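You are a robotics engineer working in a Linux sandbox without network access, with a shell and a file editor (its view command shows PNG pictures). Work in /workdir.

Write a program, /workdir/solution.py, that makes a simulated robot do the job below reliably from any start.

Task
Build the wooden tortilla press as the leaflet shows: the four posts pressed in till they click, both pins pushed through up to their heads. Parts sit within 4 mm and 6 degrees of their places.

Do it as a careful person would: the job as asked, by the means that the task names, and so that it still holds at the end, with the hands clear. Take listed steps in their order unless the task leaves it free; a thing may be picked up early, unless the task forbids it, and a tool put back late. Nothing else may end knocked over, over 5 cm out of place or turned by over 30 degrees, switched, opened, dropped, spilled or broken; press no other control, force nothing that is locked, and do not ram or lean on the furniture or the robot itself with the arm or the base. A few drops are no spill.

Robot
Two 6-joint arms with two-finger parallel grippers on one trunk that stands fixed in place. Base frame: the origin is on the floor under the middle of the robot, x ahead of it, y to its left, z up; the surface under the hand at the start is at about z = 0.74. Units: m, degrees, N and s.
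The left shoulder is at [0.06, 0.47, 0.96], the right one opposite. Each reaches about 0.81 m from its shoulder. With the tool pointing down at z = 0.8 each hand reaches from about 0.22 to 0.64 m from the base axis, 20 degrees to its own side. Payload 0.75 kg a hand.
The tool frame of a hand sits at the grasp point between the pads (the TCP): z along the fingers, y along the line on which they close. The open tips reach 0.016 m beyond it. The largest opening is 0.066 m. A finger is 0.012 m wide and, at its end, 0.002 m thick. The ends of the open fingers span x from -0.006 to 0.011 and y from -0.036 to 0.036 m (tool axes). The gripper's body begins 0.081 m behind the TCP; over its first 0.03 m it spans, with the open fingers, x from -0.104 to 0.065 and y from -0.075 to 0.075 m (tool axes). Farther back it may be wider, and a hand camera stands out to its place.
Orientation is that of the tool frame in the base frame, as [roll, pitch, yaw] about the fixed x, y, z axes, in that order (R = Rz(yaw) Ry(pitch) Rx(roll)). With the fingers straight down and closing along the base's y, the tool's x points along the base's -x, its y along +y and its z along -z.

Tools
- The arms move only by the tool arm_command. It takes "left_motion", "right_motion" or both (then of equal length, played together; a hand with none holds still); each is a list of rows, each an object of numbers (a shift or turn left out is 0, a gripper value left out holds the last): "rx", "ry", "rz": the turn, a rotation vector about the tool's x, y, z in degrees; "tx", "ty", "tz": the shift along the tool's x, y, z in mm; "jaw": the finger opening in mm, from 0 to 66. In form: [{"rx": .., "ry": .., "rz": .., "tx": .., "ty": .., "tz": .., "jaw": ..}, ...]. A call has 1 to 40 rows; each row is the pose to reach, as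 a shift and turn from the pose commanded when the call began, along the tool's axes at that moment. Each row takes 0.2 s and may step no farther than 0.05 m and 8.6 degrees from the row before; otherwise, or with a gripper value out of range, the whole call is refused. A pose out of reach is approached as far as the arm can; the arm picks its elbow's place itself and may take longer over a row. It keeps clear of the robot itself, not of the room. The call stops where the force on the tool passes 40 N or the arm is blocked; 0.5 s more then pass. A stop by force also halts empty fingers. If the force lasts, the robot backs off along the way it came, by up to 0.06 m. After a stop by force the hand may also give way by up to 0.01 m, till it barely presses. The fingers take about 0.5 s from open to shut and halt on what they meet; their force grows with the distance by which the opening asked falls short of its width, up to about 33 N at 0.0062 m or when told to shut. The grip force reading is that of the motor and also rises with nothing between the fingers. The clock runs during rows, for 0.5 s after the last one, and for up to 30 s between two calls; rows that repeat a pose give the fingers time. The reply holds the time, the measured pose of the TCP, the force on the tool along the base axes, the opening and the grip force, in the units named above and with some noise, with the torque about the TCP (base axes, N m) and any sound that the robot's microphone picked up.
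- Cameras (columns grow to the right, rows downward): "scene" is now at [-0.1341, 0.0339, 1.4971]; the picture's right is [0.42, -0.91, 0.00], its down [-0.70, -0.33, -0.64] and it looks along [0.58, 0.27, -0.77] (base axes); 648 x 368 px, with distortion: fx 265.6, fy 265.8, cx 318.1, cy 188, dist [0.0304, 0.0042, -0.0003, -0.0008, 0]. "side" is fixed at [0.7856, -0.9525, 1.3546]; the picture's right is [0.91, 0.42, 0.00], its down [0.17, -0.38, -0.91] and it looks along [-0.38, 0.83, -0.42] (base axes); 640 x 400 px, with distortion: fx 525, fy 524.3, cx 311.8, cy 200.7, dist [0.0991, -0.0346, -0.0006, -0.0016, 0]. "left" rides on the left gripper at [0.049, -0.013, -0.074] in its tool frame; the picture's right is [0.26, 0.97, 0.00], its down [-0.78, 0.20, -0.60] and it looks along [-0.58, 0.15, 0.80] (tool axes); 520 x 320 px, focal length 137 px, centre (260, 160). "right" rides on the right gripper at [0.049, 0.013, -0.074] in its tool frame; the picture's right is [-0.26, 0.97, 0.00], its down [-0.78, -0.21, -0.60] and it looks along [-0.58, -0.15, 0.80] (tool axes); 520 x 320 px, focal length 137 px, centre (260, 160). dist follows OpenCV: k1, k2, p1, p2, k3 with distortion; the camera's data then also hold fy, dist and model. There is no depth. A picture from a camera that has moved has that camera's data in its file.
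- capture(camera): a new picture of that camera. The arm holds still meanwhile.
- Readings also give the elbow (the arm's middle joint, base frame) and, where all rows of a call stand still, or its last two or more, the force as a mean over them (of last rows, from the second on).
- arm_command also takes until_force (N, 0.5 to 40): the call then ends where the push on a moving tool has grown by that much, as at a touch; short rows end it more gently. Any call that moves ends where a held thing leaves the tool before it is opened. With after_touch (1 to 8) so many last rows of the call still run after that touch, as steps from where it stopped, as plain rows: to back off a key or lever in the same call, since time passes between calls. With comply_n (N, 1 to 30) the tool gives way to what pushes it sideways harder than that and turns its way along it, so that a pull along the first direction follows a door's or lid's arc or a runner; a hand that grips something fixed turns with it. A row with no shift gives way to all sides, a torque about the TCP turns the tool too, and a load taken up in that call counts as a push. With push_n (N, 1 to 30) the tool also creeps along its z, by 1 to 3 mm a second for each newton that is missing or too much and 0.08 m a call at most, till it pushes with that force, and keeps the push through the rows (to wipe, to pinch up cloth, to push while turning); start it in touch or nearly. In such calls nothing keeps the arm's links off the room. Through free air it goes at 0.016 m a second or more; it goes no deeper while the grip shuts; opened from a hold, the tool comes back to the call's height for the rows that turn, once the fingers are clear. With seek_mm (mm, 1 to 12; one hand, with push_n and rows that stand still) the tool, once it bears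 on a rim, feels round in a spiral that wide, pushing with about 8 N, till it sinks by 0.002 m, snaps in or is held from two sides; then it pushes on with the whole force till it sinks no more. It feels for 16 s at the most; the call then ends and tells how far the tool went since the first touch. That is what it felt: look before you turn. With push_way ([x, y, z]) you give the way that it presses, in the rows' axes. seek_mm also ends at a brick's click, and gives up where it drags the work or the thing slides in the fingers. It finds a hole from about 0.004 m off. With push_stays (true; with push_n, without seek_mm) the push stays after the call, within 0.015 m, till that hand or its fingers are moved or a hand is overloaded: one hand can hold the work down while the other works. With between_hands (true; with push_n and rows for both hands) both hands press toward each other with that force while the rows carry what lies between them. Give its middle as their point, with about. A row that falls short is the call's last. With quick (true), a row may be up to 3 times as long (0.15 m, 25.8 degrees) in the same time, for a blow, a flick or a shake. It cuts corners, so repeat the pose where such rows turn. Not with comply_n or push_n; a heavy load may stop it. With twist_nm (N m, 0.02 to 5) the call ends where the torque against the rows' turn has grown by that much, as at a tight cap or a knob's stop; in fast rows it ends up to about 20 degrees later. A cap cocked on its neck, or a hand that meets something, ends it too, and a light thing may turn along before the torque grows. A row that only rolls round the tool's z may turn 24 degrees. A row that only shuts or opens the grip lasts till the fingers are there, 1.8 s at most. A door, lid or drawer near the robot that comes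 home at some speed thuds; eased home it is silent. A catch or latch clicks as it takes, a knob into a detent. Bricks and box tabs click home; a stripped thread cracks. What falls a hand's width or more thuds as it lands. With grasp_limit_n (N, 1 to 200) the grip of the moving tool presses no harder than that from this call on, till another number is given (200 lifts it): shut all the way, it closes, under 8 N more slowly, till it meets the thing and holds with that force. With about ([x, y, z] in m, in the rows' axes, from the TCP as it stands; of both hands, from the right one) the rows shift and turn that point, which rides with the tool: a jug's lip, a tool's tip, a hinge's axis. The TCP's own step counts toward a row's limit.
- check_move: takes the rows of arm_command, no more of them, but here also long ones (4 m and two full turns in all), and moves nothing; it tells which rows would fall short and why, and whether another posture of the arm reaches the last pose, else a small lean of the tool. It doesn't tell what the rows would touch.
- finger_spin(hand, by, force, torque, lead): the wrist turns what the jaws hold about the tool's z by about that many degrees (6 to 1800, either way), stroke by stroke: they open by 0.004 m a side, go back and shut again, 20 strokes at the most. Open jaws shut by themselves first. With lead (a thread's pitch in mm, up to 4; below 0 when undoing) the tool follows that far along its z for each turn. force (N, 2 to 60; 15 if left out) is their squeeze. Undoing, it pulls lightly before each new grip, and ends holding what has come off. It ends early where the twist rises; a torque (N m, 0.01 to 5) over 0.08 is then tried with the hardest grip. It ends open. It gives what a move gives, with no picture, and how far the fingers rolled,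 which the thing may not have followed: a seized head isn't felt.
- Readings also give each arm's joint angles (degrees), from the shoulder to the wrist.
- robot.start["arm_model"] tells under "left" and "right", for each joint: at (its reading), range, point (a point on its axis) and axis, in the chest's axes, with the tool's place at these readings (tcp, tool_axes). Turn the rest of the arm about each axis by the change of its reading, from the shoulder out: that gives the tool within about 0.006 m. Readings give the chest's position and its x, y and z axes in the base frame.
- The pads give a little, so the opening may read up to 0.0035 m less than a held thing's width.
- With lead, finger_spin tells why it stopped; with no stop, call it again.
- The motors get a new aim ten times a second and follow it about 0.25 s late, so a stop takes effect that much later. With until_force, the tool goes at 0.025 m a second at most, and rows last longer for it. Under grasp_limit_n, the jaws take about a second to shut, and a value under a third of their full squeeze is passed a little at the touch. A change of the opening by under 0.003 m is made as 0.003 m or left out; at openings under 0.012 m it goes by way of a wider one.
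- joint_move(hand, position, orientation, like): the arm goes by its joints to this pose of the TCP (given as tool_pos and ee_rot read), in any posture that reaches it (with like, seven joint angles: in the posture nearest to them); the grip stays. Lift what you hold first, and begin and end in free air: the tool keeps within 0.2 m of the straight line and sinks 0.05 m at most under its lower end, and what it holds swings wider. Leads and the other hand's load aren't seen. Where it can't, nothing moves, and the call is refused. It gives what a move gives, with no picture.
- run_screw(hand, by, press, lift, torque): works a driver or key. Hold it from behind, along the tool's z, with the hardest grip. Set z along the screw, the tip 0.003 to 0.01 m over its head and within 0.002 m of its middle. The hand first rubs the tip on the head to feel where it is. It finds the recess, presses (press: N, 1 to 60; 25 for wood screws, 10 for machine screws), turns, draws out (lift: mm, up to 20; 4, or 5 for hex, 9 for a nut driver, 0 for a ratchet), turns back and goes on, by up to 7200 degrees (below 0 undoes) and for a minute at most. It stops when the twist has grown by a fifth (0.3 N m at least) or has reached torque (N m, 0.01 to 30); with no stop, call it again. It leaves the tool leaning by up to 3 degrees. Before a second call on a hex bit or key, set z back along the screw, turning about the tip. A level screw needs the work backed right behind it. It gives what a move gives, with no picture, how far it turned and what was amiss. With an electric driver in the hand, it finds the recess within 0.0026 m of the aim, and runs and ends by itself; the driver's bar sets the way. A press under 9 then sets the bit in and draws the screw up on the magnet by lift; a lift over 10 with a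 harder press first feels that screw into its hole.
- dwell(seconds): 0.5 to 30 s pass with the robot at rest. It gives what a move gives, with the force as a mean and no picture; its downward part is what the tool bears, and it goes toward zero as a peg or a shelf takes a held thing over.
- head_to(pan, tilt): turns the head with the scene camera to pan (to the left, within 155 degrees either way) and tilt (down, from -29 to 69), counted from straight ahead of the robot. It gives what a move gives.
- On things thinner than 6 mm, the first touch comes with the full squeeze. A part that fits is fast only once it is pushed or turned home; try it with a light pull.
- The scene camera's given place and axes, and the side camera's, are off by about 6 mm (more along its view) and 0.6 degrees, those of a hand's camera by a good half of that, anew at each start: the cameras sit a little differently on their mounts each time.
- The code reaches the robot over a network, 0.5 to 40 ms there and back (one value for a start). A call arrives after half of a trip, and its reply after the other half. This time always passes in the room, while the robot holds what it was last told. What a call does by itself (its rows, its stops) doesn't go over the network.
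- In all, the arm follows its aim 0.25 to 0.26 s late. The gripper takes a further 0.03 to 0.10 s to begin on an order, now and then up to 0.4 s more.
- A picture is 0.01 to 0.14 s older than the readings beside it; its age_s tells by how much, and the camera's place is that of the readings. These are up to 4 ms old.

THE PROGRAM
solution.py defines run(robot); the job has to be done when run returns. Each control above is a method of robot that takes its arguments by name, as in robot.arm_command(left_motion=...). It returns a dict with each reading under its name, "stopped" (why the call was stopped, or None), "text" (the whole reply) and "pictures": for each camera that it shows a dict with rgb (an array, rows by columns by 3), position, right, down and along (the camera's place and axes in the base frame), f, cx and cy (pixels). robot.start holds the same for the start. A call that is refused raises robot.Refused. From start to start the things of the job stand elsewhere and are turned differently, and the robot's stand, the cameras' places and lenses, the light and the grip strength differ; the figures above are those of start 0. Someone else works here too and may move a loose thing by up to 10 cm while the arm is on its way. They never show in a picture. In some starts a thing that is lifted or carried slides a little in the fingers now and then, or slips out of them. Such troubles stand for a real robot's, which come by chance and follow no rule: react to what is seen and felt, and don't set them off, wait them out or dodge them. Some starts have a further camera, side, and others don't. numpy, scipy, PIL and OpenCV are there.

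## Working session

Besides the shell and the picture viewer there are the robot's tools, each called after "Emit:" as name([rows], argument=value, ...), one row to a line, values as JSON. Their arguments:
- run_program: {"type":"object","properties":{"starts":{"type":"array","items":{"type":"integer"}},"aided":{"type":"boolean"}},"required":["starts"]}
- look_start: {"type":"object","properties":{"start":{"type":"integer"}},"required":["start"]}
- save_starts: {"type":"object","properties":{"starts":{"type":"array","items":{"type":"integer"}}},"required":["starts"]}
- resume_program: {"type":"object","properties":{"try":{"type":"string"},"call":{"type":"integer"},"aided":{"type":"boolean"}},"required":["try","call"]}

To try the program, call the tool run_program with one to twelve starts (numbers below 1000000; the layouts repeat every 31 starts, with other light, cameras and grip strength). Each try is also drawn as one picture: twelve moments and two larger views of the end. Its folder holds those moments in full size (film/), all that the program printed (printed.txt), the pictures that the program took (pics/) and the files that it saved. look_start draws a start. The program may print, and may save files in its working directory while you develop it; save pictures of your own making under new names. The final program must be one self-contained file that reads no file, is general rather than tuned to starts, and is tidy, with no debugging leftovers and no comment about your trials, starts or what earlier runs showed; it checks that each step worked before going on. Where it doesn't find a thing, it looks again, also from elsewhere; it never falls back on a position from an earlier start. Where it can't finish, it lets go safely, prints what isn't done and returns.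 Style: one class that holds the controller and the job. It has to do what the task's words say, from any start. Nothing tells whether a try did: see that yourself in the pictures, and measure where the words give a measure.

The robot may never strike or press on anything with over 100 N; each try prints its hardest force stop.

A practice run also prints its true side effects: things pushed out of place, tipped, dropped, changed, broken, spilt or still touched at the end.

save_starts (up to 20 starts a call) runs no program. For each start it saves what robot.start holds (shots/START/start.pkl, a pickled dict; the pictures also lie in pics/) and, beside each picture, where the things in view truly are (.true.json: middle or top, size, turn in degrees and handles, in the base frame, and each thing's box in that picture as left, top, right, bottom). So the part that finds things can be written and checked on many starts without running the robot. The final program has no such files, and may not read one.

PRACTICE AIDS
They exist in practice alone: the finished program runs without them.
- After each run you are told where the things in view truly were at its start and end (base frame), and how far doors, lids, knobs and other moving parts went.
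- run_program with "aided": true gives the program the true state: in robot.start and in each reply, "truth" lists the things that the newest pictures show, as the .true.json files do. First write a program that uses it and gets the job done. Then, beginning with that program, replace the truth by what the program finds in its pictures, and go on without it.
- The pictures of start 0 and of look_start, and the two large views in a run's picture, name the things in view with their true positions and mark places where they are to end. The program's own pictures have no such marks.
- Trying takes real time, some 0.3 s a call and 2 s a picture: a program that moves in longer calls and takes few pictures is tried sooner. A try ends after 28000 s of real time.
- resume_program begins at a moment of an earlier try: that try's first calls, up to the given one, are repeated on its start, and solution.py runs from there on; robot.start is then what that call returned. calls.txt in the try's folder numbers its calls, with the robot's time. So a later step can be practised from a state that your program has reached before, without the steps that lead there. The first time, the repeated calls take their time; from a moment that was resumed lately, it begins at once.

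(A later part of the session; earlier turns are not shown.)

```bash
cd /workdir && cat src/i_fit.py src/bb_steps.py
```

```text
    # ------------------------------------------------------------ fitting

    def target(self, job, back, aside=np.zeros(3)):
        """The tool's pose at which the held part is so far back from its place, and so far aside."""
        step = job.step
        return (self.pose(self.host(step)) @ shift(aside - step.way * back) @ step.place @ job.like
                @ inverse(job.part.pose))

    def offset(self, step, part):
        """Where the part's lead is from its place, in the host's axes."""
        lead = part.shape.lead[None]
        return (apply(self.relative(part, self.host(step))[0], lead) - apply(step.place, lead))[0]

    def likeness(self, step, part):
        """Which of its like poses in its place the part is nearest to, and by how many degrees it is off."""
        likes = part.shape.symmetries
        misses = inverse(step.place @ likes) @ self.relative(part, self.host(step))[0]
        angles = np.degrees(Rotation.from_matrix(misses[:, :3, :3]).magnitude())
        return likes[angles.argmin()], angles.min()

    def remaining(self, job):
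        return -self.offset(job.step, job.part) @ job.step.way

    def heading(self, job):
        return self.pose(self.host(job.step))[:3, :3] @ job.step.way

    def align(self, job, back, tolerance, aside=np.zeros(3)):
        lead = apply(job.part.pose, job.part.shape.lead[None])[0]
        self.settle(job.arm, self.target(job, back, aside), tolerance, lead, 5, self.heading(job))

    def advance(self, job, back, force=0.0, aside=np.zeros(3), straight=True):
        """Moves the held part on its way in touch, with a push on top."""
        path = self.line(job.arm, self.target(job, back, aside))
        self.follow(job.arm, path if straight else path[-1:], 0.2 if straight else 0.4, push=force * self.heading(job))
        if job.step.kind == "pin":
            self.loosen(self.base, self.freedom(self.base, 1.5, 0.7, (0.01, 0.01)))

    def glance(self, job):
        for arm in job.watchers:
            self.look(arm.side, self.host(job.step), job.part)

    def seat(self, job):
        """Takes in that the part is in its hole, both at its lead and at the rim."""
        step, part, back = job.step, job.part, self.remaining(job)
        pose = shift(-back * step.way) @ step.place @ job.like
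        axis = step.way @ pose[:3, :3]
        levers = np.vstack([np.cross(np.eye(3), axis) @ adjoint(shift(axis * depth - part.shape.lead))[:3]
                            for depth in (0, step.short + step.rim - back)])
        self.loosen(part, self.freedom(part, 0.5, 0.5))
        self.measure(part, self.host(step), pose, levers.T @ levers / (0.8 * MM) ** 2, np.zeros(6), np.zeros((6, 6)))

    def observe(self, job):
        for arm in job.watchers:
            self.check(arm, self.host(job.step), job.part)

    def new_job(self, arm, step, like):
        return Record(arm=arm, step=step, part=arm.held, like=like, watchers=[arm], clicks=self.clicks)

    def approach(self, arm, step):
        """Carries the part before its place. The plate hides the base, so it first stops beside it. Where the hand's
        own camera is no help, the other hand comes to watch."""
        part, other = arm.held, self.other(arm)
        ways = self.present_ways(arm, step, part)
        job, bend = self.new_job(arm, step, part.shape.symmetries[ways.cost.argmin()]), ways.bend[ways.cost.argmin()]
        if step.kind == "plate":
            stops = np.array([self.target(job, step.hover, Y * side) for side in (-0.11, 0.11)])
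            costs = self.reach(arm, stops[:, None])[0] + 10 * norm(stops[:, :3, 3] - self.middle(part), axis=1)
            if np.isfinite(costs.min()):
                self.travel(arm, stops[costs.argmin()], bend)
                self.observe(job)
        self.travel(arm, self.target(job, step.short + step.hover), bend)
        self.observe(job)
        if step.kind == "plate":
            self.align(job, 0.06, 2 * MM)
        if self.blind(arm) and self.spot(other, part, self.host(step)):
            job.watchers.append(other)
        return job

    def feel(self, job, aside):
        """Goes on at the rim, in strokes so short that a part which lands on it does not turn in the fingers. Gives
        whether the lead got past."""
        arm, heading, rim = job.arm, self.heading(job), job.step.short + job.step.rim
        bent = arm.joints + self.bearing(arm, arm.joints, 6 * heading) - self.bearing(arm, arm.joints, 0 * heading)
        stroke = np.clip((chain(arm.side, bent)[-1] - chain(arm.side, arm.joints)[-1])[:3, 3] @ heading, 3 * MM, 6 * MM)
        self.advance(job, rim - stroke, 0, aside)
        if rim - 6 * MM < (left := self.remaining(job)) < rim - stroke + 4.3 * MM:
            self.advance(job, max(left - stroke, rim - 9 * MM), 1, aside)
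        if self.remaining(job) > rim - 3.5 * MM:
            return False
        self.glance(job)
        return self.remaining(job) < rim - 3 * MM

    def enter(self, job):
        """Feeds the part's lead past the rim. Where it lands on the rim it is drawn back, and tried where the hole
        is then likeliest to be."""
        step, rim = job.step, job.step.short + job.step.rim
        spots = combinations(*[np.linspace(-3, 3, 31)] * 2).T @ [np.cross(step.way, X), X]
        catch = np.exp(-(norm(spots[:, None] - spots, axis=2) / 0.7) ** 4)
        chance, drift, spots = (1 + norm(spots, axis=1) ** 2) ** -2.2, np.zeros(3), spots * step.probe
        for _ in range(6 if self.blind(job.arm) and len(job.watchers) + job.arm.mishaps < 2 else 12):
            aside = spots[(catch @ chance).argmax()] - 0.7 * drift
            self.align(job, rim + 8 * MM, 2.5 * MM, aside)
            self.observe(job)
            self.align(job, rim + 4 * MM, 1.1 * MM, aside)
            if self.feel(job, aside):
                return
            landed = self.offset(step, job.part) * (1 - np.abs(step.way))
            drift = (drift + landed - aside) / 2
            for place, trust in ((landed, 0.75), (aside, 0.3)):
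                chance *= 1 - trust * catch[norm(spots - place, axis=1).argmin()]
            self.advance(job, rim + 8 * MM, 0, aside)
            self.loosen(job.part, self.freedom(job.part, 0.3, 1))
        raise Setback(f"the {step.name} does not go in")

    def press(self, job, forces):
        """Pushes the part down, harder and harder, till a post clicks, another part is home or the hand slips."""
        clicks = job.step.kind.endswith("post")
        for n, force in enumerate(forces):
            if self.clicks > job.clicks or (not clicks and self.remaining(job) < 1 * MM):
                return
            if force > 10 and self.remaining(job) > 5 * MM:
                self.look(job.arm.side, self.host(job.step), job.part)
                if self.remaining(job) > job.step.rim - 3 * MM:
                    raise Setback(f"the {job.step.name} stands on the rim")
            if n and (self.remaining(job) < -4 * MM or norm(self.offset(job.step, job.part)[:2]) > 5 * MM):
                return
            self.advance(job, 0, force, straight=n == 0)

    def lower(self, job):
        """Sets down a part that lies loose in its place, without any push."""
        for _ in range(3):
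            self.align(job, 3 * MM, 0.9 * MM)
            self.observe(job)
            if norm(self.offset(job.step, job.part)[:2]) < 1 * MM:
                break
        self.advance(job, -1.5 * MM)

    def slide(self, job, back):
        """Pushes a pin on in short strokes, for the base would slide away before it. Between the two posts it is
        wiggled where it catches; if it doesn't get into the part that it joins to them, that has to be set anew."""
        wiggles, left = [np.zeros(3), np.zeros(3), Z, -Z, X, -X, 2 * Z, -2 * Z], self.remaining(job)
        while left > back + 0.8 * MM and len(wiggles) > (0 if max(back + 4 * MM, FAR_POST) < left < NEAR_POST else 6):
            self.seat(job)
            goal = left - 12 * MM if left > back + 13 * MM else back - 2.5 * MM
            self.advance(job, goal, 1.5 * (len(wiggles) < 8), wiggles[0] * 1.5 * MM)
            self.glance(job)
            before, left = left, self.remaining(job)
            if left > max(before - 3 * MM, (before + back) / 2):
                del wiggles[0]
        if not back and len(wiggles) > 6 and -1 * MM < left < FAR_POST:
            self.advance(job, -2.5 * MM, 1.5)
            self.glance(job)
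        if job.step.lodged < left < NEAR_POST:
            self.first(job.step.joins).done = False
        if left > job.step.lodged:
            raise Setback(f"the {job.step.name} does not go on")

    def regrip(self, step, part):
        """Takes a part that is in its host but not home, by a grip that can go all the way, and brings it home."""
        shape, like = part.shape, self.likeness(step, part)[0]
        tools, ends = self.pose(part) @ shape.grips, self.pose(self.host(step)) @ step.place @ like @ shape.grips
        runs = np.stack([tools @ shift(0, 0, -0.05), tools, ends, ends @ shift(0, 0, -0.04)], 1)
        tilt, gap = angle_between(tools[:, :3, 2], -Z), np.zeros(len(tools))
        index = np.flatnonzero((tilt < 72) & (shape.widths > 0.01))
        gap[index] = self.room(ends[index, None], shape.widths[index], self.furniture(part))
        cost = shape.weakness + (tilt / step.tilt) ** 2 + self.reluctance(part) + 3 * (1 - gap / 0.005).clip(0) ** 2
        hold = self.best_hold(part, runs, dict.fromkeys(self.arms, np.where(gap > 0.5 * MM, cost, np.inf)),
                              self.furniture(), slice(0, 4))
        if np.isfinite(hold.cost):
            self.take(part, hold)
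            self.job = self.new_job(hold.arm, step, like)
            self.complete(self.job, 0)
        elif step.kind == "pin":
            self.nudge(step, part)
        else:
            raise Setback(f"no hand gets at the {step.name}")

    def nudge(self, step, pin):
        """Pushes a pin that no grip can take home with the shut fingertips, in three strokes."""
        place = step.place @ self.likeness(step, pin)[0]
        tools, ends = self.pose(pin) @ shift(-5 * MM * Y) @ NUDGES, self.pose(self.base) @ place @ NUDGES
        runs = np.stack([tools @ shift(0, 0, -0.045), tools, ends, ends @ shift(0, 0, -0.04)], 1)
        askew = 3 * (NUDGES[:, 1, 2] - 0.3) ** 2 + 2 * NUDGES[:, 1, 0] ** 2
        cost, shut = (angle_between(tools[:, :3, 2], -Z) / 45) ** 2 + askew, np.full(len(runs), -8 * MM)
        options = [(self.rate(arm, runs, cost, shut, self.furniture(pin), slice(0, 4), (4 * MM,)), arm)
                   for arm in self.arms.values()]
        ways, arm = min(options, key=lambda option: option[0].cost.min())
        i = ways.cost.argmin()
        if not np.isfinite(ways.cost[i]):
            raise Setback(f"no hand gets at the {step.name}")
        self.stand_by(self.other(arm))
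        self.travel(arm, runs[i, 0], ways.bend[i], 0.03)
        self.watch(arm, pin)
        start = self.pose(pin) @ shift(-5 * MM * Y) @ NUDGES[i]
        self.glide(arm, start @ shift(0, 0, -0.02), jaw=0)
        self.settle(arm, start, 1.5 * MM)
        pin.sure, left = False, -self.offset(step, pin) @ step.way
        for back in (2 * left / 3, left / 3, -2.5 * MM):
            self.settle(arm, self.pose(self.base) @ place @ shift(-back * Y) @ NUDGES[i], 1.2 * MM, tries=3)
            self.sink(step, pin, max(back, 0))
            self.look(arm.side, self.base)
        self.glide(arm, self.pose(self.base) @ place @ shift(-4 * MM * Y) @ NUDGES[i], 0.3)
        self.glide(arm, self.pose(arm) @ shift(0, 0, -0.04), 0.3)

    def examine(self, step, part):
        """Looks at a part in its host, from elsewhere too if need be. Gives whether it was seen."""
        part.seen, point = 0, apply(self.pose(part), (part.shape.lead + part.shape.centre)[None] / 2)[0]
        for _ in range(3):
            picture = self.close_up(self.middle(part) if step.kind == "pin" else point, 0.11, part)
            if picture:
                self.loosen(self.base, self.freedom(self.base, 0.5, 0.3, (0.01, 0.01)))
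                self.study(picture, (self.host(step), part))
            if part.seen or not picture:
                break
            self.viewpoints.append(self.pose(picture["camera"].parent))
        self.viewpoints.clear()
        return part.seen > 0

    def appraise(self, step, part):
        """A released part is done, or has to be gripped again, or counts as loose again."""
        seen = self.examine(step, part)
        offset, askew = self.offset(step, part), self.likeness(step, part)[1]
        aside = norm(np.cross(offset, step.way))
        if not seen and self.host(step).absent:
            self.doubt_about([self.base])
        if not seen or aside > (6 * MM if step.slot else 15 * MM) or offset @ step.way > 4 * MM or askew > 15:
            self.attach(part, None)
            part.step, part.sure = None, False
            raise Setback(f"the {step.name} has not stayed in its place")
        if step.kind == "pin":
            part.done = -offset @ step.way < 1.5 * MM
        elif not step.kind.endswith("post"):
            part.done = aside < step.tolerance and -offset @ step.way < 2.5 * MM and askew < 3.5
        part.sure = True

    def complete(self, job, short):
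        """Takes a part that has entered its host on to its place, or a pin to so far short of it, and lets it go."""
        if job.step.kind == "pin":
            self.slide(job, short)
        elif job.step.slot:
            self.press(job, (3, 6, 12) if job.step.kind == "block" else (3, 9, 14, 19, 24, 29, 33))
        else:
            self.lower(job)
        self.release(job)

    def insert(self, step):
        """Fetches a part for the step and brings it into its host. Gives that part."""
        job = self.job = self.approach(self.fetch(step), step)
        self.enter(job)
        if step.slot:
            self.seat(job)
        self.complete(job, step.short)
        return job.part

    def carry_out(self, step):
        """Brings the step's part into its host, or from there home, and sees how it sits."""
        part = next((thing for thing in self.things if thing.step is step), None)
        if part:
            for arm in self.arms.values():
                if arm.held:
                    self.set_down(arm)
            if part.sure:
                self.regrip(step, part)
        else:
            part = self.insert(step)
        if not part.done:
            self.appraise(step, part)

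    def release(self, job):
        """Leaves the part in its host. A post that has clicked is in its very place."""
        step, part, back = job.step, job.part, self.remaining(job)
        self.job, part.step, part.sure = None, step, False
        self.let_go(job.arm, self.host(step))
        if step.kind.endswith("post") and self.clicks > job.clicks:
            self.put(part, self.base, step.place, spread(0.2, 0.2))
            part.done = part.sure = True
            self.look(job.arm.side, self.base, part)
        elif step.kind == "pin":
            self.sink(step, part, max(back, 0))

    def sink(self, step, pin, back):
        """Takes in that a pin lies free in its hole, so far from home. It droops while its centre is outside."""
        droop, pivot = 0.11 / max(step.short + step.rim - back, 0.02), shift(0, back + POST_HALF * MM, 0)
        tilt = turn(X, droop * (back > pin.shape.centre[1] - 4 * MM))
        self.put(pin, self.base, step.place @ shift(0, POST_HALF * MM, 0) @ tilt @ inverse(pivot),
                 adjoint(pivot) @ spread((0.4, 2.5, 0.4), (droop / 3, 0.1, droop / 3)) @ adjoint(pivot).T)


def make_step(name, kind, place, way, hover, rim, tilt, sight, host="base", short=0, probe=1.3, tolerance=2.0,
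              joins=None):
    """A part's place on its host and the way it goes in; from how far off it starts and where its lead meets the
    rim; how well a tilted hand does for it and how much it matters to see its lead; by how much it is first left
    short of its place; how far aside it is tried, and how far aside it may end; what it joins to the posts. With
    less to go than lodged, it stays in when it is let go."""
    place = shift(np.array(place) * MM)
    return Record(name=name, kind=kind, host=host, place=place, entered=shift(-way * short * MM) @ place, way=way,
                  hover=hover * MM, rim=rim * MM, tilt=tilt, sight=sight, short=short * MM, probe=probe * MM,
                  tolerance=tolerance * MM, joins=joins, slot=kind not in ("plate", "lever"),
                  lodged=(short + 6 if short else rim - 5) * MM)


def pin_step(joins, x, z):
    return make_step(f"pin of the {joins}", "pin", (x, -POST_Y - POST_HALF, z), Y, 45, 26, 45, 0, short=52, probe=2.8,
                     joins=joins)


STEPS = (
    [make_step(f"{colour} post {n + 1}", kind, (x, y, 0), -Z, 45, 16, 25, 1.5)
     for colour, kind, x in (("green", "short post", -HINGE), ("red", "tall post", HINGE))
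     for n, y in enumerate((-POST_Y, POST_Y))]
    + [make_step("top plate", "plate", (0, 0, 0), -Z, 110, 30, 40, 0, tolerance=2.5),
       pin_step("plate", -HINGE, LOW_HOLE),
       make_step("pressure block", "block", (0, 0, RIB_TOP), -Z, 45, 12, 35, 1, host="plate", tolerance=3),
       make_step("lever", "lever", (HINGE, 0, HIGH_HOLE), -Z, 55, 27, 40, 0),
       pin_step("lever", HINGE, HIGH_HOLE)])
NEAR_POST, FAR_POST = 68 * MM, 20 * MM  # what a pin has left to go once it is well into the one post, and the other
```

```bash
cd /workdir && cat dev/e7.py dev/e6.py dev/log.py; cat dev/rep.sh
```

```text
class Faulty(Dev):
    """practice only: lets parts fall shortly after the lift, and once believes the base elsewhere"""
    def __init__(s,robot):
        Dev.__init__(s,robot);F.rnd=np.random.default_rng(int(abs(sum(robot.start['left_tool_pos']))*1e6))
    def pick(s,part,hold):
        i=[k for k,t in enumerate(s.things) if t is part][0]
        if i not in F.seen and F.rnd.random()<(.35 if 'post' in part.kind else .7): F.due=int(F.rnd.integers(4,13))
        F.seen.add(i)
        try: Dev.pick(s,part,hold)
        except Setback: F.due=None;raise
    def command(s,arm,aims,jaw=None):
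        if F.due is not None and arm.held and jaw is None:
            if len(aims)>=F.due:
                k,F.due=F.due,None;Dev.command(s,arm,aims[:k]);s.say('INJECT drop',arm.held.kind,s.middle(arm.held)*1e3)
                Dev.command(s,arm,[arm.aim],arm.width+0.025);Dev.command(s,arm,[arm.aim],0);return
            F.due-=len(aims)
        Dev.command(s,arm,aims,jaw)
    def approach(s,arm,step):
        F.due=None
        if not F.moved and step.kind=='short post' and F.rnd.random()<.25:
            F.moved=True;d=turn(Z,F.rnd.random()*360)[:3,0]*F.rnd.uniform(.03,.1);s.base.pose=shift(d)@s.base.pose@turn(Z,F.rnd.uniform(-15,15));s.say('INJECT base shift',d*1e3)
        return Dev.approach(s,arm,step)
F=Record(due=None,seen=set(),moved=False)
trace(PressBuilder,'pick','hand_over','approach','enter','press','lower','slide','regrip','set_down','recover','locate','confirm','take_stock','calibrate','finish','release','withdraw','nudge','show','spot')
timed(PressBuilder,'plan_drag','onward','plan_pick','plan_handover','detect','study','inspect','set_down')
def run(robot):
    try:
        b=Faulty(robot);b.build();b.say('END',[s.name for s in b.left_to_do()])
    except Exception: b.say('CRASH',traceback.format_exc());print('CRASH')
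    b.dump()

trace(PressBuilder,'pick','hand_over','approach','enter','press','lower','slide','regrip','set_down','recover','locate','confirm','take_stock','calibrate','finish','release','withdraw','nudge','show','spot')
timed(PressBuilder,'plan_drag','onward','plan_pick','plan_handover','detect','study','inspect','set_down')
def run(robot):
    b=resumed(robot)
    try:
        if b and b.robot.first:
            try: b.recover()
            except Setback as e: b.say('SETBACK in first recover',e)
        b=b or Dev(robot);b.build();b.say('END',[s.name for s in b.left_to_do()])
    except Exception: b.say('CRASH',traceback.format_exc());print('CRASH')
    b.dump()

class Logged:
    def __init__(s,robot):
        s.r=robot;s.start=robot.start;s.Refused=robot.Refused;s.n=0;s.t=robot.start.get('time',0);s.f=open('log.txt','w');s.calls=[];s.truth=[];s.last=robot.start
    def say(s,*a): print('%3d %5.0f'%(s.n,s.t),*a,file=s.f,flush=True)
    def __getattr__(s,name):
        def call(**kw):
            try: r=getattr(s.r,name)(**kw)
            except s.Refused as e: s.say('   !! refused',name,e);raise
            s.n+=1;s.t=r.get('time',s.t)
            if name=='capture': s.truth=r.get('truth') or []
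            else: s.last=r
            s.calls.append((s.n,name,kw,{k:v for k,v in r.items() if k!='pictures'}))
            snd=[l for l in r['text'].split('\n') if any(w in l.lower() for w in('sound','heard','click','thud','note','seek','felt'))]
            if r.get('stopped') or snd: s.say('   !!',name,r.get('stopped'),snd)
            return r
        return call
def _nm(x): return getattr(x,'side',None) or getattr(x,'name',None) or getattr(x,'kind',None) or getattr(getattr(x,'arm',0),'side',None) or ''
def trace(cls,*names):
    for n in names:
        def wrap(f,n=n):
            def g(self,*a,**k):
                self.robot.say(n,*map(_nm,a))
                return f(self,*a,**k)
            return g
        setattr(cls,n,wrap(getattr(cls,n)))
def timed(cls,*names):
    for n in names:
        def wrap(f,n=n):
            def g(self,*a,**k):
                t=time.process_time();r=f(self,*a,**k);t=time.process_time()-t
                if t>3: self.robot.say('     cpu',n,'%.1f'%t)
                return r
            return g
        setattr(cls,n,wrap(getattr(cls,n)))
class Dev(PressBuilder):
    def __init__(s,robot):
        s.snaps={};s.tops={};s.res=[];PressBuilder.__init__(s,Logged(robot));s.say=s.robot.say
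    def err(s,t): return '[%.0fmm %.0fd]'%truth_error(s,t,s.robot.truth) if s.robot.truth else ''
    def photograph(s,name):
        p=PressBuilder.photograph(s,name);s.snaps[s.robot.n]=(state(s),[],name);return p
    def study(s,picture,focus=()):
        name=[k for k,c in s.cameras.items() if c is picture['camera']][0]
        s.snaps[s.robot.n]=(state(s),[i for i,t in enumerate(s.things) if among(t,focus)],name)
        s.res=[];PressBuilder.study(s,picture,focus);s.say('  look',name,' '.join(s.res))
    def sight(s,picture,thing,in_focus,guess=None):
        r=PressBuilder.sight(s,picture,thing,in_focus,guess)
        if in_focus or (r and r.count>40 and not thing.seen): s.res.append('%s%s:%s'%('*' if in_focus else '',thing.kind.replace(' ','_'),'%.2f/%d'%(r.share,r.count)+('(%.1fmm %.1fd)'%(norm(r.twist[:3])*1e3,np.degrees(norm(r.twist[3:]))) if in_focus else '') if r else 'none')+(s.err(thing) if not thing.seen else ''))
        return r
    def detect(s,picture,thing,near=None):
        r=PressBuilder.detect(s,picture,thing,near);s.say('  detect',thing.kind,'%.2f'%r,s.middle(thing)*1e3 if r else '',s.err(thing) if r else '');return r
    def settle(s,arm,tool,tolerance=1.0*MM,point=TIP,tries=4,way=np.zeros(3)):
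        n=s.robot.n;r=PressBuilder.settle(s,arm,tool,tolerance,point,tries,way);m=inverse(tool)@s.pose(arm)
        if s.robot.n-n>=tries and norm(apply(m,point[None])-point)>2*tolerance: s.say('  settle',s.robot.n-n,'calls miss',(apply(m,point[None])-point)[0]*1e3,np.degrees(to_twist(m)[3:]))
        return r
    def close_on(s,arm,part,hold):
        s.say('  close: miss',to_twist(inverse(hold.grip)@s.relative(arm,part)[0])*[1e3,1e3,1e3,57,57,57],'grip at',hold.grip[:3,3]*1e3,'z',hold.grip[:3,2].round(1),'w',hold.width,'cost %.1f'%hold.cost)
        PressBuilder.close_on(s,arm,part,hold);s.say('  closed %.1f'%(arm.opening*1e3),s.robot.last[arm.side+'_grip_force'])
    def drag(s,route):
        s.say('drag',route.part.kind,route.hold.arm.side,'clutch' if route.hold.opening else 'hook','from',s.middle(route.part)*1e3,'by',route.first*1e3,'whole',route.whole*1e3,'cost %.1f'%route.cost)
        PressBuilder.drag(s,route);s.say('  dragged to',s.middle(route.part)*1e3)
    def where(s,step,part):
        like=s.likeness(step,part)[0]
        return 'off %s rot %s'%(s.offset(step,part)*1e3,np.degrees(to_twist(step.place@like@inverse(s.relative(part,s.host(step))[0]))[3:])*-1)
    def true_where(s,step,part):
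        B=[t for t in s.robot.truth if t['name']=='press base'];T=[t for t in s.robot.truth if NAMES.get(t['name'])==part.kind]
        if not B or not T: return ''
        T=min(T,key=lambda t:norm(t['centre']-s.middle(part)));P=truth_poses(B[0])[1][0]
        return 'mid est %s true %s yaw %.0f tilt %.0f base %s %s'%(apply(s.relative(part,s.base)[0],part.shape.model.middle[None])[0]*1e3,apply(inverse(P),np.array([T['centre']]))[0]*1e3,(T['yaw']-B[0]['yaw']+90)%180-90,T['tilt'],B[0]['centre'][:2],B[0]['yaw'])
    def advance(s,job,back,force=0.0,aside=np.zeros(3),straight=True):
        PressBuilder.advance(s,job,back,force,aside,straight);a=job.arm
        s.say('  adv to %.0f F%.0f:'%(back*1e3,force),s.where(job.step,job.part),'F',s.pose(s.base)[:3,:3].T@np.array(s.robot.last[a.side+'_wrist_force']),'w %.1f'%(a.opening*1e3))
    def observe(s,job):
        PressBuilder.observe(s,job);s.say('    ',s.true_where(job.step,job.part))
    def appraise(s,step,part):
        try: PressBuilder.appraise(s,step,part)
        finally: s.say('appraised',step.name,part.done,s.where(step,part),s.true_where(step,part))
    def attempt(s,step,troubled):
        s.tops[s.robot.n]=(state(s),str(troubled or ''));s.dump();s.say('ATTEMPT',step.name)
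        r=PressBuilder.attempt(s,step,troubled)
        if r and not isinstance(r,Setback): s.say('CRASH',''.join(traceback.format_exception(r)))
        if r: s.say('SETBACK',r,'@',' > '.join(f.name for f in traceback.extract_tb(r.__traceback__) if f.name not in('g','attempt')))
        return r
    def dump(s):
        pickle.dump(dict(calls=s.robot.calls,snaps=s.snaps,tops=s.tops,lenses={k:{a:b for a,b in p.items() if a!='float'} for k,p in s.lenses.items()}),open('log.pkl','wb'))
def resumed(robot):
    """a Dev at the ATTEMPT call of the run named in tmp/resume.txt (or in tmp/resume_<time>.txt), or None"""
    if 'arm_model' in robot.start and robot.start.get('time',1)==0: return None
    best=None
    for line in open('/workdir/tmp/resume.txt').read().strip().split('\n'):
        run,n=line.split();n=int(n);L=pickle.load(open(f'/workdir/runs/{run}/log.pkl','rb'));c=[c[3] for c in L['calls'] if c[0]<=n and 'time' in c[3]][-1]
        d=abs(c['time']-robot.start.get('time',c['time']))
        if not best or d<best[0]: best=(d,run,n,L)
    d,run,n,L=best
    st=pickle.load(open('/workdir/shots/0/start.pkl','rb'));st['pictures']=L['lenses']
    b=Dev(Record(start=st,Refused=robot.Refused));b.robot.r=robot;restore(b,L['tops'][n][0] if n in L['tops'] else L['snaps'][n][0]);b.robot.n=n
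    b.robot.calls=[c for c in L['calls'] if c[0]<=n];b.robot.last=[c[3] for c in b.robot.calls if c[1]!='capture'][-1];b.robot.truth=robot.start.get('truth',[])
    b.robot.first=L['tops'][n][1] if n in L['tops'] else ''
    b.say('resumed',run,n,d);return b
#!/bin/bash
# dev/rep.sh RUN : short report of a batch
for d in runs/$1_start*; do echo "== $d $(grep -E ' END' $d/log.txt) drags $(grep -cE '^ *[0-9]+ +[0-9]+ drag' $d/log.txt) regrips $(grep -c ' regrip ' $d/log.txt | head -1)"; grep -E "SETBACK|CRASH|INJECT|!!" $d/log.txt | grep -v "snap" | cut -c1-170; done
```

```bash
cd /workdir && awk '$1>=160 && $1<=330' runs/024_start97/log.txt | cut -c1-230
```

```text
160   294   look left *short_post:0.51/55(0.4mm 0.1d)
163   297   close: miss [-0.2 -0.5 -0.1  0.1 -0.  -0.1] grip at [ 4. -0. 36.] z [ 0.  0. -1.] w 0.0146 cost 3.1
164   298   closed 14.5 32.7
167   301   look right *short_post:0.70/119(0.4mm 0.2d)
168   301   look left *short_post:0.94/43(3.0mm 0.9d)
169   305 INJECT base shift [-48.2  84.3   0. ]
169   305 approach left green post 2
171   310   look left *base:0.01/333(0.0mm 0.0d)[100mm 1d] short_post:0.01/91[74mm 0d] *short_post:0.82/55(0.4mm 0.6d)
171   310 SETBACK base not where expected @ carry_out > insert > approach > approach > observe > observe > check > doubt_about
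171   310 ATTEMPT green post 2
171   310 recover
171   310 withdraw right
173   312 withdraw left
174   313 locate base
174   313 confirm base
176   316   look left short_post:0.00/42[100mm 1d]
176   316   detect base 0.00  
178   318   look left short_post:0.00/54[100mm 1d]
178   318   detect base 0.00  
182   327   look scene 
182   327   detect base 0.96 [393.8  55.1 751. ] [6mm 0d]
182   327 confirm base
184   332   look right 
184   332   detect base 0.97 [393.5  54.8 751.1] [7mm 0d]
185   338 approach left green post 2
187   342   look left *base:0.93/208(0.6mm 0.2d) *short_post:0.95/47(0.2mm 0.3d)
187   342      mid est [-101.6   21.3   54.8] true [-101.   22.   56.] yaw 0 tilt 0 base [0.4, 0.055] -90.0
187   342 enter left
190   344   look left *base:0.98/149(0.2mm 0.1d) *short_post:0.95/47(0.1mm 0.1d)
190   344      mid est [-102.4   24.1   36.9] true [-102.   24.   38.] yaw 1 tilt 0 base [0.4, 0.055] -90.0
191   346   adv to 10 F0: off [-0.4  0.1 11.7] rot [-0.3  0.1  0.1] F [-1.8 -1.6  6.1] w 14.5
192   347   adv to 7 F1: off [-0.2  0.3  5. ] rot [-0.2  0.1  0. ] F [0.7 0.8 2.2] w 14.5
193   347   look left *base:0.99/143(0.2mm 0.1d) *short_post:0.94/49(0.2mm 0.2d)
193   347 press left 
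194   348   adv to 0 F3: off [-0.6 -0.6 -0.3] rot [-0.4  0.2 -0.1] F [-1.1 -0.4  6.8] w 14.5
195   349   adv to 0 F9: off [-0.3 -0.4 -0.5] rot [-0.2  0.2  0. ] F [ 0.2 -0.2 13.1] w 14.5
196   350   adv to 0 F14: off [-0.3 -0.4 -0.6] rot [-0.1  0.2 -0.1] F [ 2.7  2.5 17.6] w 14.5
197   351   adv to 0 F19: off [-0.4 -0.9 -0.8] rot [-0.2  0.2  0. ] F [-1.   0.8 20.1] w 14.5
198   352    !! arm_command None ['heard: snap']
198   352   adv to 0 F24: off [-0.2 -0.6 -1.6] rot [-0.2  0.1 -0.1] F [ 2.9  4.6 25.7] w 14.5
198   352 release left
202   356   look left *base:0.97/184(0.3mm 0.1d) *short_post:0.86/60(0.1mm 0.2d)
202   356 ATTEMPT red post 1
202   356      cpu onward 12.1
202   356 pick tall post right
205   378   look right *tall_post:0.92/167(1.2mm 0.2d)
207   380   look right *tall_post:0.03/163(0.1mm 0.0d)[79mm 6d]
207   380 SETBACK tall post not where expected @ carry_out > insert > fetch > pick_up > pick > pick > take > watch > doubt_about
207   380 ATTEMPT red post 1
207   380 recover
207   380 withdraw left
209   381 withdraw right
212   385 locate tall post
212   385 confirm tall post
214   387   look right 
214   387   detect tall post 0.89 [ 353.3 -307.4  746.8] [7mm 0d]
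216   391   look right 
216   391   detect tall post 0.93 [ 353.4 -307.6  746.9] [7mm 1d]
216   391 pick tall post right
219   403   look right *tall_post:0.86/175(0.4mm 0.5d)
221   404   look right *tall_post:0.85/186(0.9mm 0.6d)
224   407   close: miss [ 0.1 -0.2  0.9 -0.1 -0.1  0.1] grip at [ 0. 12. 13.] z [ 0. -1.  0.] w 0.03 cost 4.9
225   408   closed 28.9 33.5
227   410   look right *tall_post:0.83/162(0.5mm 0.7d)
227   410 hand_over right tall post 
230   420   look right *tall_post:0.80/164(0.9mm 0.4d)
232   424   look left *tall_post:0.90/58(0.6mm 0.6d)
234   426   look left *tall_post:0.77/79(0.7mm 0.2d)
238   430   settle 3 calls miss [0.3 3.1 0.1] [-0.3 -0.  -0.2]
238   430   close: miss [ 0.4  3.1  0.2 -0.3 -0.  -0.2] grip at [-0.  -5.4 46.8] z [ 0.   0.3 -1. ] w 0.03 cost 3.7
239   431   closed 28.8 33.1
242   434   look right *tall_post:0.88/161(2.8mm 2.3d)
243   434   look left *tall_post:0.81/119(2.2mm 1.9d)
244   439 approach left red post 1
247   448   look left *base:0.94/268(0.6mm 0.1d) *tall_post:0.72/121(0.1mm 0.3d)
247   448      mid est [101.6 -24.8  83.5] true [101. -26.  83.] yaw 0 tilt 1 base [0.4, 0.055] -90.0
247   448 enter left
249   449   look left *base:0.92/226(0.2mm 0.1d) *tall_post:0.73/121(0.1mm 0.2d)
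249   449      mid est [101.8 -24.2  62.6] true [101. -25.  63.] yaw 0 tilt 1 base [0.4, 0.055] -90.0
251   451   adv to 10 F0: off [ 1.2  1.2 14.6] rot [ 0.2 -0.2 -0. ] F [ 0.3 -0.9  7.5] w 28.8
252   453   adv to 24 F0: off [-2.6 -0.1 16.8] rot [-0.3  0.6  0. ] F [ 0.9 -0.4 -2.2] w 28.8
256   456   look left *base:0.94/216(0.5mm 0.1d) *tall_post:0.73/119(0.5mm 0.6d)
256   456      mid est [102.7 -24.3  61.7] true [102. -25.  62.] yaw 0 tilt 0 base [0.4, 0.055] -90.0
259   460   adv to 10 F0: off [ 0.4  0.  14.7] rot [ 0.1 -0.2 -0.1] F [-0.2  0.2  1.2] w 28.8
260   461   adv to 24 F0: off [ 0.3 -0.8 22.8] rot [-0.1 -0.  -0.1] F [ 0.6  0.4 -3.1] w 28.8
261   461   look left *base:0.83/244(0.3mm 0.1d) *tall_post:0.71/126(0.3mm 0.6d)
261   461      mid est [102.2 -24.4  62.1] true [101. -26.  62.] yaw 0 tilt 0 base [0.4, 0.055] -90.0
263   464   adv to 10 F0: off [ 1.2  2.5 16.6] rot [ 0.5 -0.6  0.3] F [-0.7 -1.3  4.5] w 28.8
264   466   adv to 24 F0: off [ 0.4  1.7 25.1] rot [ 0.2 -0.5  0.2] F [ 0.6  0.5 -3. ] w 28.8
266   467   look left *base:0.91/221(0.2mm 0.1d) *tall_post:0.62/128(0.3mm 0.2d)
266   467      mid est [100.4 -23.5  62.9] true [ 99. -25.  62.] yaw 0 tilt 1 base [0.4, 0.055] -90.0
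269   470   adv to 10 F0: off [-0.6  0.4 11.8] rot [ 0.2 -0.2  0. ] F [ 0.4 -0.5  1.8] w 28.8
270   471   adv to 7 F1: off [-1.  -0.3  8. ] rot [ 0.1 -0.3 -0. ] F [-2.2 -2.5  0.9] w 28.8
271   471   look left *base:0.96/198(0.5mm 0.1d) *tall_post:0.72/127(0.2mm 0.1d)
271   471 press left 
272   472   adv to 0 F3: off [-1.  -1.4  1.3] rot [-0.3 -0.1  0.3] F [-7.5 -3.3  7.5] w 28.8
273   473   adv to 0 F9: off [-0.5 -1.4  1.2] rot [-1.1 -0.3  0.7] F [-3.3 -0.2 13.1] w 28.8
274   474   adv to 0 F14: off [ 0.2 -2.2  1.1] rot [-1.9 -0.9  1.3] F [ 0.8  4.1 17.8] w 28.8
275   475   adv to 0 F19: off [ 0.8 -3.1  1. ] rot [-2.7 -1.4  1.6] F [ 2.8  7.2 21.2] w 28.9
276   476   adv to 0 F24: off [ 1.1 -4.7  0.1] rot [-3.9 -2.1  2.4] F [ 7.8 10.4 25.2] w 29.0
277   477 SETBACK the tall post has slipped @ carry_out > insert > complete > press > advance > advance > follow > play > command > command > order
277   477 ATTEMPT red post 1
277   477 recover
277   477 release left
280   481 withdraw left
283   485 withdraw right
289   496   look right *base:0.91/412(12.9mm 2.4d) *tall_post:0.17/88(2.6mm 8.7d)[43mm 9d]
291   500   look right *base:0.82/291(0.7mm 0.2d) *tall_post:0.20/79(1.9mm 6.8d)[45mm 9d]
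292   502    !! arm_command None ['heard: snap']
293   502   look right *base:0.87/182(1.1mm 0.3d) *tall_post:0.13/85(1.5mm 4.6d)[43mm 9d]
293   502 appraised red post 1 False off [ -3.3 -31.7 -29.4] rot [-8.2 -0.2  2.9] mid est [ 98.  -47.3   9.4] true [101.4 -23.7  40. ] yaw 0 tilt 0 base [0.395, 0.067] -93.0
293   502 SETBACK the red post 1 has not stayed in its place @ carry_out > appraise > appraise
293   502 ATTEMPT red post 1
293   502 recover
293   502 withdraw left
295   504 withdraw right
298   507 locate tall post
298   507 confirm tall post
300   508   look right 
300   508   detect tall post 0.46 [347.5 -25.4 817.2] [22mm 17d]
302   513   look right 
302   513   detect tall post 0.49 [341.5 -29.5 817.3] [25mm 34d]
304   518   look right 
304   518   detect tall post 0.93 [356.5 -37.6 800.4] [5mm 1d]
304   518 pick tall post right
307   527   look right *tall_post:0.90/111(0.9mm 0.3d)
309   529   look right *tall_post:0.91/134(0.3mm 0.4d)
312   532   close: miss [-0.2 -0.4  0.1  0.2  0.   0. ] grip at [ 0.  4. 54.] z [ 0.  0. -1.] w 0.03 cost 1.0
313   533   closed 28.8 32.9
315   535   look right base:0.20/274[15mm 5d] *tall_post:0.63/147(2.5mm 1.7d) short_post:0.12/118[8mm 5d] short_post:0.06/65[7mm 5d]
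315   535 approach right red post 1
317   542    !! arm_command None ['heard: thud, thud, thud, thud']
318   542   look right rest:0.11/312[999mm 999d] *tall_post:0.09/141(0.3mm 0.2d)[11mm 16d] pin:0.03/144[742mm 119d] pin:0.16/143[746mm 119d] *base:0.03/229(0.0mm 0.0d)[203mm 180d] short_post:0.01/140[406mm 16d] short_post:0.03/87[
318   542 SETBACK base and tall post not where expected @ carry_out > insert > approach > approach > observe > observe > check > doubt_about
318   542 ATTEMPT red post 1
318   542 recover
318   542 withdraw left
320   544 withdraw right
322   547 set_down right
327   556 locate base
327   556 confirm base
329   559   look left board:0.07/213[144mm 5d] tall_post:0.02/117[195mm 15d] short_post:0.00/57[626mm 46d] short_post:0.01/43[613mm 46d]
329   559   detect base 0.00  
```

```bash
cd /workdir && cat src/f_move.py; for d in runs/023_start* runs/024_start*; do echo -n "$d $(grep -c 'heard: .*snap' $d/log.txt); "; done
```

```text
    # ------------------------------------------------------------ moving

    def joints_for(self, arm, tool, bend=None):
        """The joint readings at which the tool is truly at the pose, with the wrist bent as now unless told."""
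        joints = postures(arm.side, shift(-arm.errors[STAND]) @ tool)
        joints = joints[int(arm.joints[4] + arm.errors[4] < 0) if bend is None else bend]
        if np.isnan(joints).any():
            raise Setback("a pose is out of reach")
        joints = joints - self.error_basis(arm, joints) @ arm.errors
        if not in_range(joints):
            raise Setback("a pose is beyond a joint's range")
        return joints

    def command(self, arm, aims, jaw=None):
        """One call with a row for each of the commanded joint angles."""
        steps = inverse(chain(arm.side, arm.aim)[-1]) @ chain(arm.side, np.array(aims))[-1]
        rows = [dict(zip(("tx", "ty", "tz", "rx", "ry", "rz"), map(float, [*twist[:3] / MM, *np.degrees(twist[3:])])))
                for twist in map(to_twist, steps)]
        if jaw is not None:
            rows[0]["jaw"] = float(np.clip(jaw / MM, 0, 66))
        self.order(arm, aims[-1], self.robot.arm_command, **{arm.side + "_motion": rows})

    def order(self, arm, aim, control, **arguments):
        """Gives the robot an order that takes the arm's aim somewhere, and sees that it went well."""
        try:
            reply = self.note(control(**arguments))
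        except self.robot.Refused as refusal:
            raise Setback(str(refusal)) from refusal
        arm.aim, part = aim, arm.held
        stopped = reply["stopped"] or "out of reach" in reply["text"] and "the arm fell short of its path"
        if stopped:
            arm.aim, arm.way, arm.stopped = arm.joints + arm.lag, np.zeros(6), True
        if part and part.sure and arm.opening < arm.width - 5 * MM or part and arm.opening < 2.5 * MM:
            part.sure = False
            if arm.opening < 2.5 * MM:
                self.attach(part, None)
                arm.held = part.step = None
                part.pose[2, 3] -= max(self.middle(part)[2] - TABLE - 0.02, 0)
            raise Setback(f"the {part.kind} has slipped")
        if stopped:
            raise Setback(stopped)

    def play(self, arm, aims, pace=1.0, jaw=None):
        """Moves the aim along a path of joint angles, starting and ending gently."""
        aims = np.vstack([arm.aim, aims])
        aims = np.vstack([np.linspace(a, b, int(np.abs(b - a).max() / 2) + 2)[:-1] for a, b in zip(aims, aims[1:])]
                         + [aims[-1]])
        tools = chain(arm.side, aims)[-1]
        turns = Rotation.from_matrix((inverse(tools[:-1]) @ tools[1:])[:, :3, :3]).magnitude()
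        effort = np.max([norm(np.diff(tools[:, :3, 3], axis=0), axis=1) / 0.04, np.degrees(turns) / 7.5,
                         np.abs(np.diff(aims, axis=0)).max(1) / 9], 0)
        effort = np.r_[0, np.cumsum(effort + 1e-9)] / pace
        count = int(np.ceil(effort[-1])) + (effort[-1] > 0.5)
        marks = np.cumsum(np.r_[0.5, np.ones(max(count - 2, 0)), 0.5][:count])
        rows = np.array([np.interp(marks / marks[-1] * effort[-1], effort, each) for each in aims.T]).T
        rows[:, 2] = np.maximum(rows[:, 2], ELBOW_SET + 4)
        rows = np.clip(rows, JOINT_RANGE[0] + 0.2, JOINT_RANGE[1] - 0.2)
        for first in range(0, count, 22):
            self.command(arm, rows[first:first + 22], jaw)

    def bearing(self, arm, joints, push):
        """By how much the aim has to lead the soft joints to bear the load in the hand and to push with it."""
        frames = chain(arm.side, joints)
        if not arm.held:
            return joint_torques(frames, apply(frames[-1], TIP[None])[0], push) / STIFFNESS
        shape = arm.held.shape
        centre, lead = apply(frames[-1] @ arm.held.pose, np.array([shape.centre, shape.lead]))
        return (joint_torques(frames, centre, 9.81 * shape.mass * Z) + joint_torques(frames, lead, push)) / STIFFNESS

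    def follow(self, arm, path, pace=1.0, jaw=None, push=None):
        """Moves along a path of joint readings, in free air or in touch and pushing with a force. The aim leads each
        joint by its sag and its friction; in free air both are learnt from how far the joint fell short."""
        aims, before, force = [], arm.joints, np.zeros(3) if push is None else push
        for joints in path:
            moves = np.abs(joints - before) > 0.04
            way = np.where(moves, np.sign(joints - before), arm.way)
            if np.abs(joints - before).max() < 8 and (way != arm.way).any() and not force.any():
                aims.append(before + arm.lag + arm.play * way + self.bearing(arm, before, force))
            pushing = self.bearing(arm, joints, force) - self.bearing(arm, joints, 0 * force)
            arm.way = np.where(np.abs(pushing) > 0.4 * arm.play, np.sign(pushing), way)
            aims.append(joints + arm.lag + arm.play * arm.way + self.bearing(arm, joints, force))
            before = np.where(moves, joints, before)
        far = np.abs(path[-1] - arm.joints).max() > 15
        self.play(arm, aims, pace, jaw)
        if push is None:
            short = np.clip(telling(arm.side, arm.joints) @ (path[-1] - arm.joints), -1.5, 1.5)
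            arm.lag = arm.lag + (0.6 if far else 0.35) * short
            arm.play = np.clip(arm.play + (0.04 if far else 0.12) * short * arm.way, 0.05, 1.0)

    def line(self, arm, tool):
        """The joint readings along the straight line from where the tool is to the pose."""
        start = self.pose(arm)
        twist = to_twist(inverse(start) @ tool)
        count = int(max(norm(twist[:3]) / 0.015, np.degrees(norm(twist[3:])) / 4)) + 1
        path = np.array([self.joints_for(arm, start @ from_twist(twist * (i + 1) / count)) for i in range(count)])
        if np.abs(np.diff(np.vstack([arm.joints, path]), axis=0)).max() > 40:
            raise Setback("a joint would have to swing round")
        return path

    def glide(self, arm, tool, pace=0.5, **options):
        self.follow(arm, self.line(arm, tool), pace, **options)

    def settle(self, arm, tool, tolerance=1.0 * MM, point=TIP, tries=4, way=np.zeros(3)):
        """Brings the tool to the pose till its given point is within the tolerance, or thrice that along a way."""
        for _ in range(tries):
            miss = apply(self.pose(arm) - tool, point[None])[0]
            askew = norm(to_twist(inverse(tool) @ self.pose(arm))[3:])
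            if norm(miss - way * (miss @ way) * 2 / 3) < tolerance and askew < tolerance / 0.07:
                return
            self.glide(arm, tool)

    def relax(self, arm):
        """Takes all push out of the arm where it stands."""
        arm.way = np.zeros(6)
        self.follow(arm, [arm.joints], 0.5, push=np.zeros(3))

    def set_jaw(self, arm, opening):
        self.command(arm, [arm.aim], opening)

    def swing(self, arm, joints):
        """Goes by the joints, which also makes the commanded pose known exactly."""
        tool, sense = chain(arm.side, joints)[-1], -1 if arm.side == "left" else 1
        arm.way, arm.stopped = np.zeros(6), False
        self.order(arm, joints, self.robot.joint_move, hand=arm.side, position=tool[:3, 3].tolist(),
                   orientation=Rotation.from_matrix(tool[:3, :3]).as_euler("xyz", degrees=True).tolist(),
                   like=np.insert(joints * [sense, 1, 1, sense, 1, sense], 2, 0).tolist())

    def obstacles(self, arm, *without):
        """The boxes that this arm has to keep clear of."""
        other = self.other(arm)
        frames = self.arm_frames(other)
        blocks = self.furniture(arm.held, *without) + placed(frames[-1], gripper_blocks(other.opening))
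        return blocks + placed(frames[3], LIMB_BLOCKS) + placed(frames[1] @ turn(Y, ELBOW_SET), LIMB_BLOCKS)

    def furniture(self, *without):
        """The boxes of all that stands about, and of the room beyond the table's left edge."""
        wall = (shift(0.5, self.table[1, 1] + 0.5, 1), np.array([1, 0.5, 1]))
        return [wall] + PLATFORM_BLOCKS + [block for thing in self.known() if not among(thing, without)
                                           for block in placed(self.pose(thing), thing.shape.blocks)]

    def path_room(self, arm, path, opening):
        """The clearance of the hand and its load at close steps along a path of joint readings."""
        steps = np.vstack([np.linspace(a, b, int(np.abs(b - a).max() / 1.5) + 2) for a, b in zip(path, path[1:])])
        frames = chain(arm.side, steps + arm.basis @ arm.errors)
        own = gripper_skin(opening)
        if arm.held:
            own = np.vstack([own, apply(arm.held.pose, arm.held.shape.skin)])
        points = np.hstack([apply(frames[-1], own), apply(frames[3], skin(LIMB_BLOCKS, 0.08))]) + arm.errors[STAND]
        room = np.minimum(distances(points, self.obstacles(arm), 0.04), points[..., 2] - TABLE).min(1)
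        return room, apply(frames[-1], own)

    def raised(self, arm, joints, height):
        """The same posture with the hand higher, and nearer the shoulder if it has to be."""
        tool = chain(arm.side, joints)[-1]
        inward = unit((SHOULDERS[arm.side] - tool[:3, 3]) * [1, 1, 0])
        for back in (0, 0.03, 0.08):
            result = postures(arm.side, shift(height * Z + back * inward) @ tool)[int(joints[4] < 0)]
            if np.abs(result - joints).max() < 50 and in_range(result):
                return result
        return joints - [0, height / 0.008, 0, 0, 0, 0]

    def travel(self, arm, tool, bend, jaw=None):
        self.travel_to(arm, self.joints_for(arm, tool, bend), jaw)

    def travel_to(self, arm, goal, jaw=None):
        """Goes to a posture on the lowest path that is clear."""
        opening = arm.opening if jaw is None else max(jaw, arm.opening)
        ends = self.path_room(arm, [arm.joints, goal], opening)[0][[0, -1]]
        best, best_room = None, -np.inf
        for height, tuck in ((0, 0), (0.03, 0), (0.06, 0), (0.1, 0), (0.15, 0), (0.06, 1), (0.12, 1), (0.22, 0)):
            path = [arm.joints, self.raised(arm, arm.joints, height), self.raised(arm, goal, height), goal]
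            if tuck:
                path[2:2] = [np.r_[each[0], 0, 75, each[3:]] for each in path[1:3]]
            room, points = self.path_room(arm, path, opening)
            run = np.r_[0, np.cumsum(norm(np.diff(points, axis=0), axis=2).max(1))]
            needed = np.minimum(0.022, np.minimum(ends[0] + 0.15 * run, ends[1] + 0.15 * (run[-1] - run)) - 0.003)
            if (room - needed).min() > best_room:
                best, best_room = path, (room - needed).min()
            if best_room >= 0:
                break
        if best_room < -0.012:
            raise Setback("no clear path")
        self.follow(arm, best[1:], 0.6 if arm.held and arm.held.shape.mass > 0.2 else 1.0, jaw)

    def park(self, arm):
        """Takes the hand aside, out of the other's way and out of the head's view."""
        if np.abs(arm.joints - PARKED).max() > 5:
            self.travel_to(arm, PARKED)

runs/023_start62 4; runs/023_start63 4; runs/023_start67 4; runs/023_start68 4; runs/023_start70 4; runs/023_start72 4; runs/023_start78 4; runs/023_start80 4; runs/023_start81 4; runs/023_start84 4; runs/023_start89 4; runs/023_start90 4; runs/024_start100 4; runs/024_start102 4; runs/024_start104 4; runs/024_start105 4; runs/024_start106 4; runs/024_start107 1; runs/024_start108 4; runs/024_start110 4; runs/024_start113 4; runs/024_start95 4; runs/024_start96 4; runs/024_start97 3; 
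```

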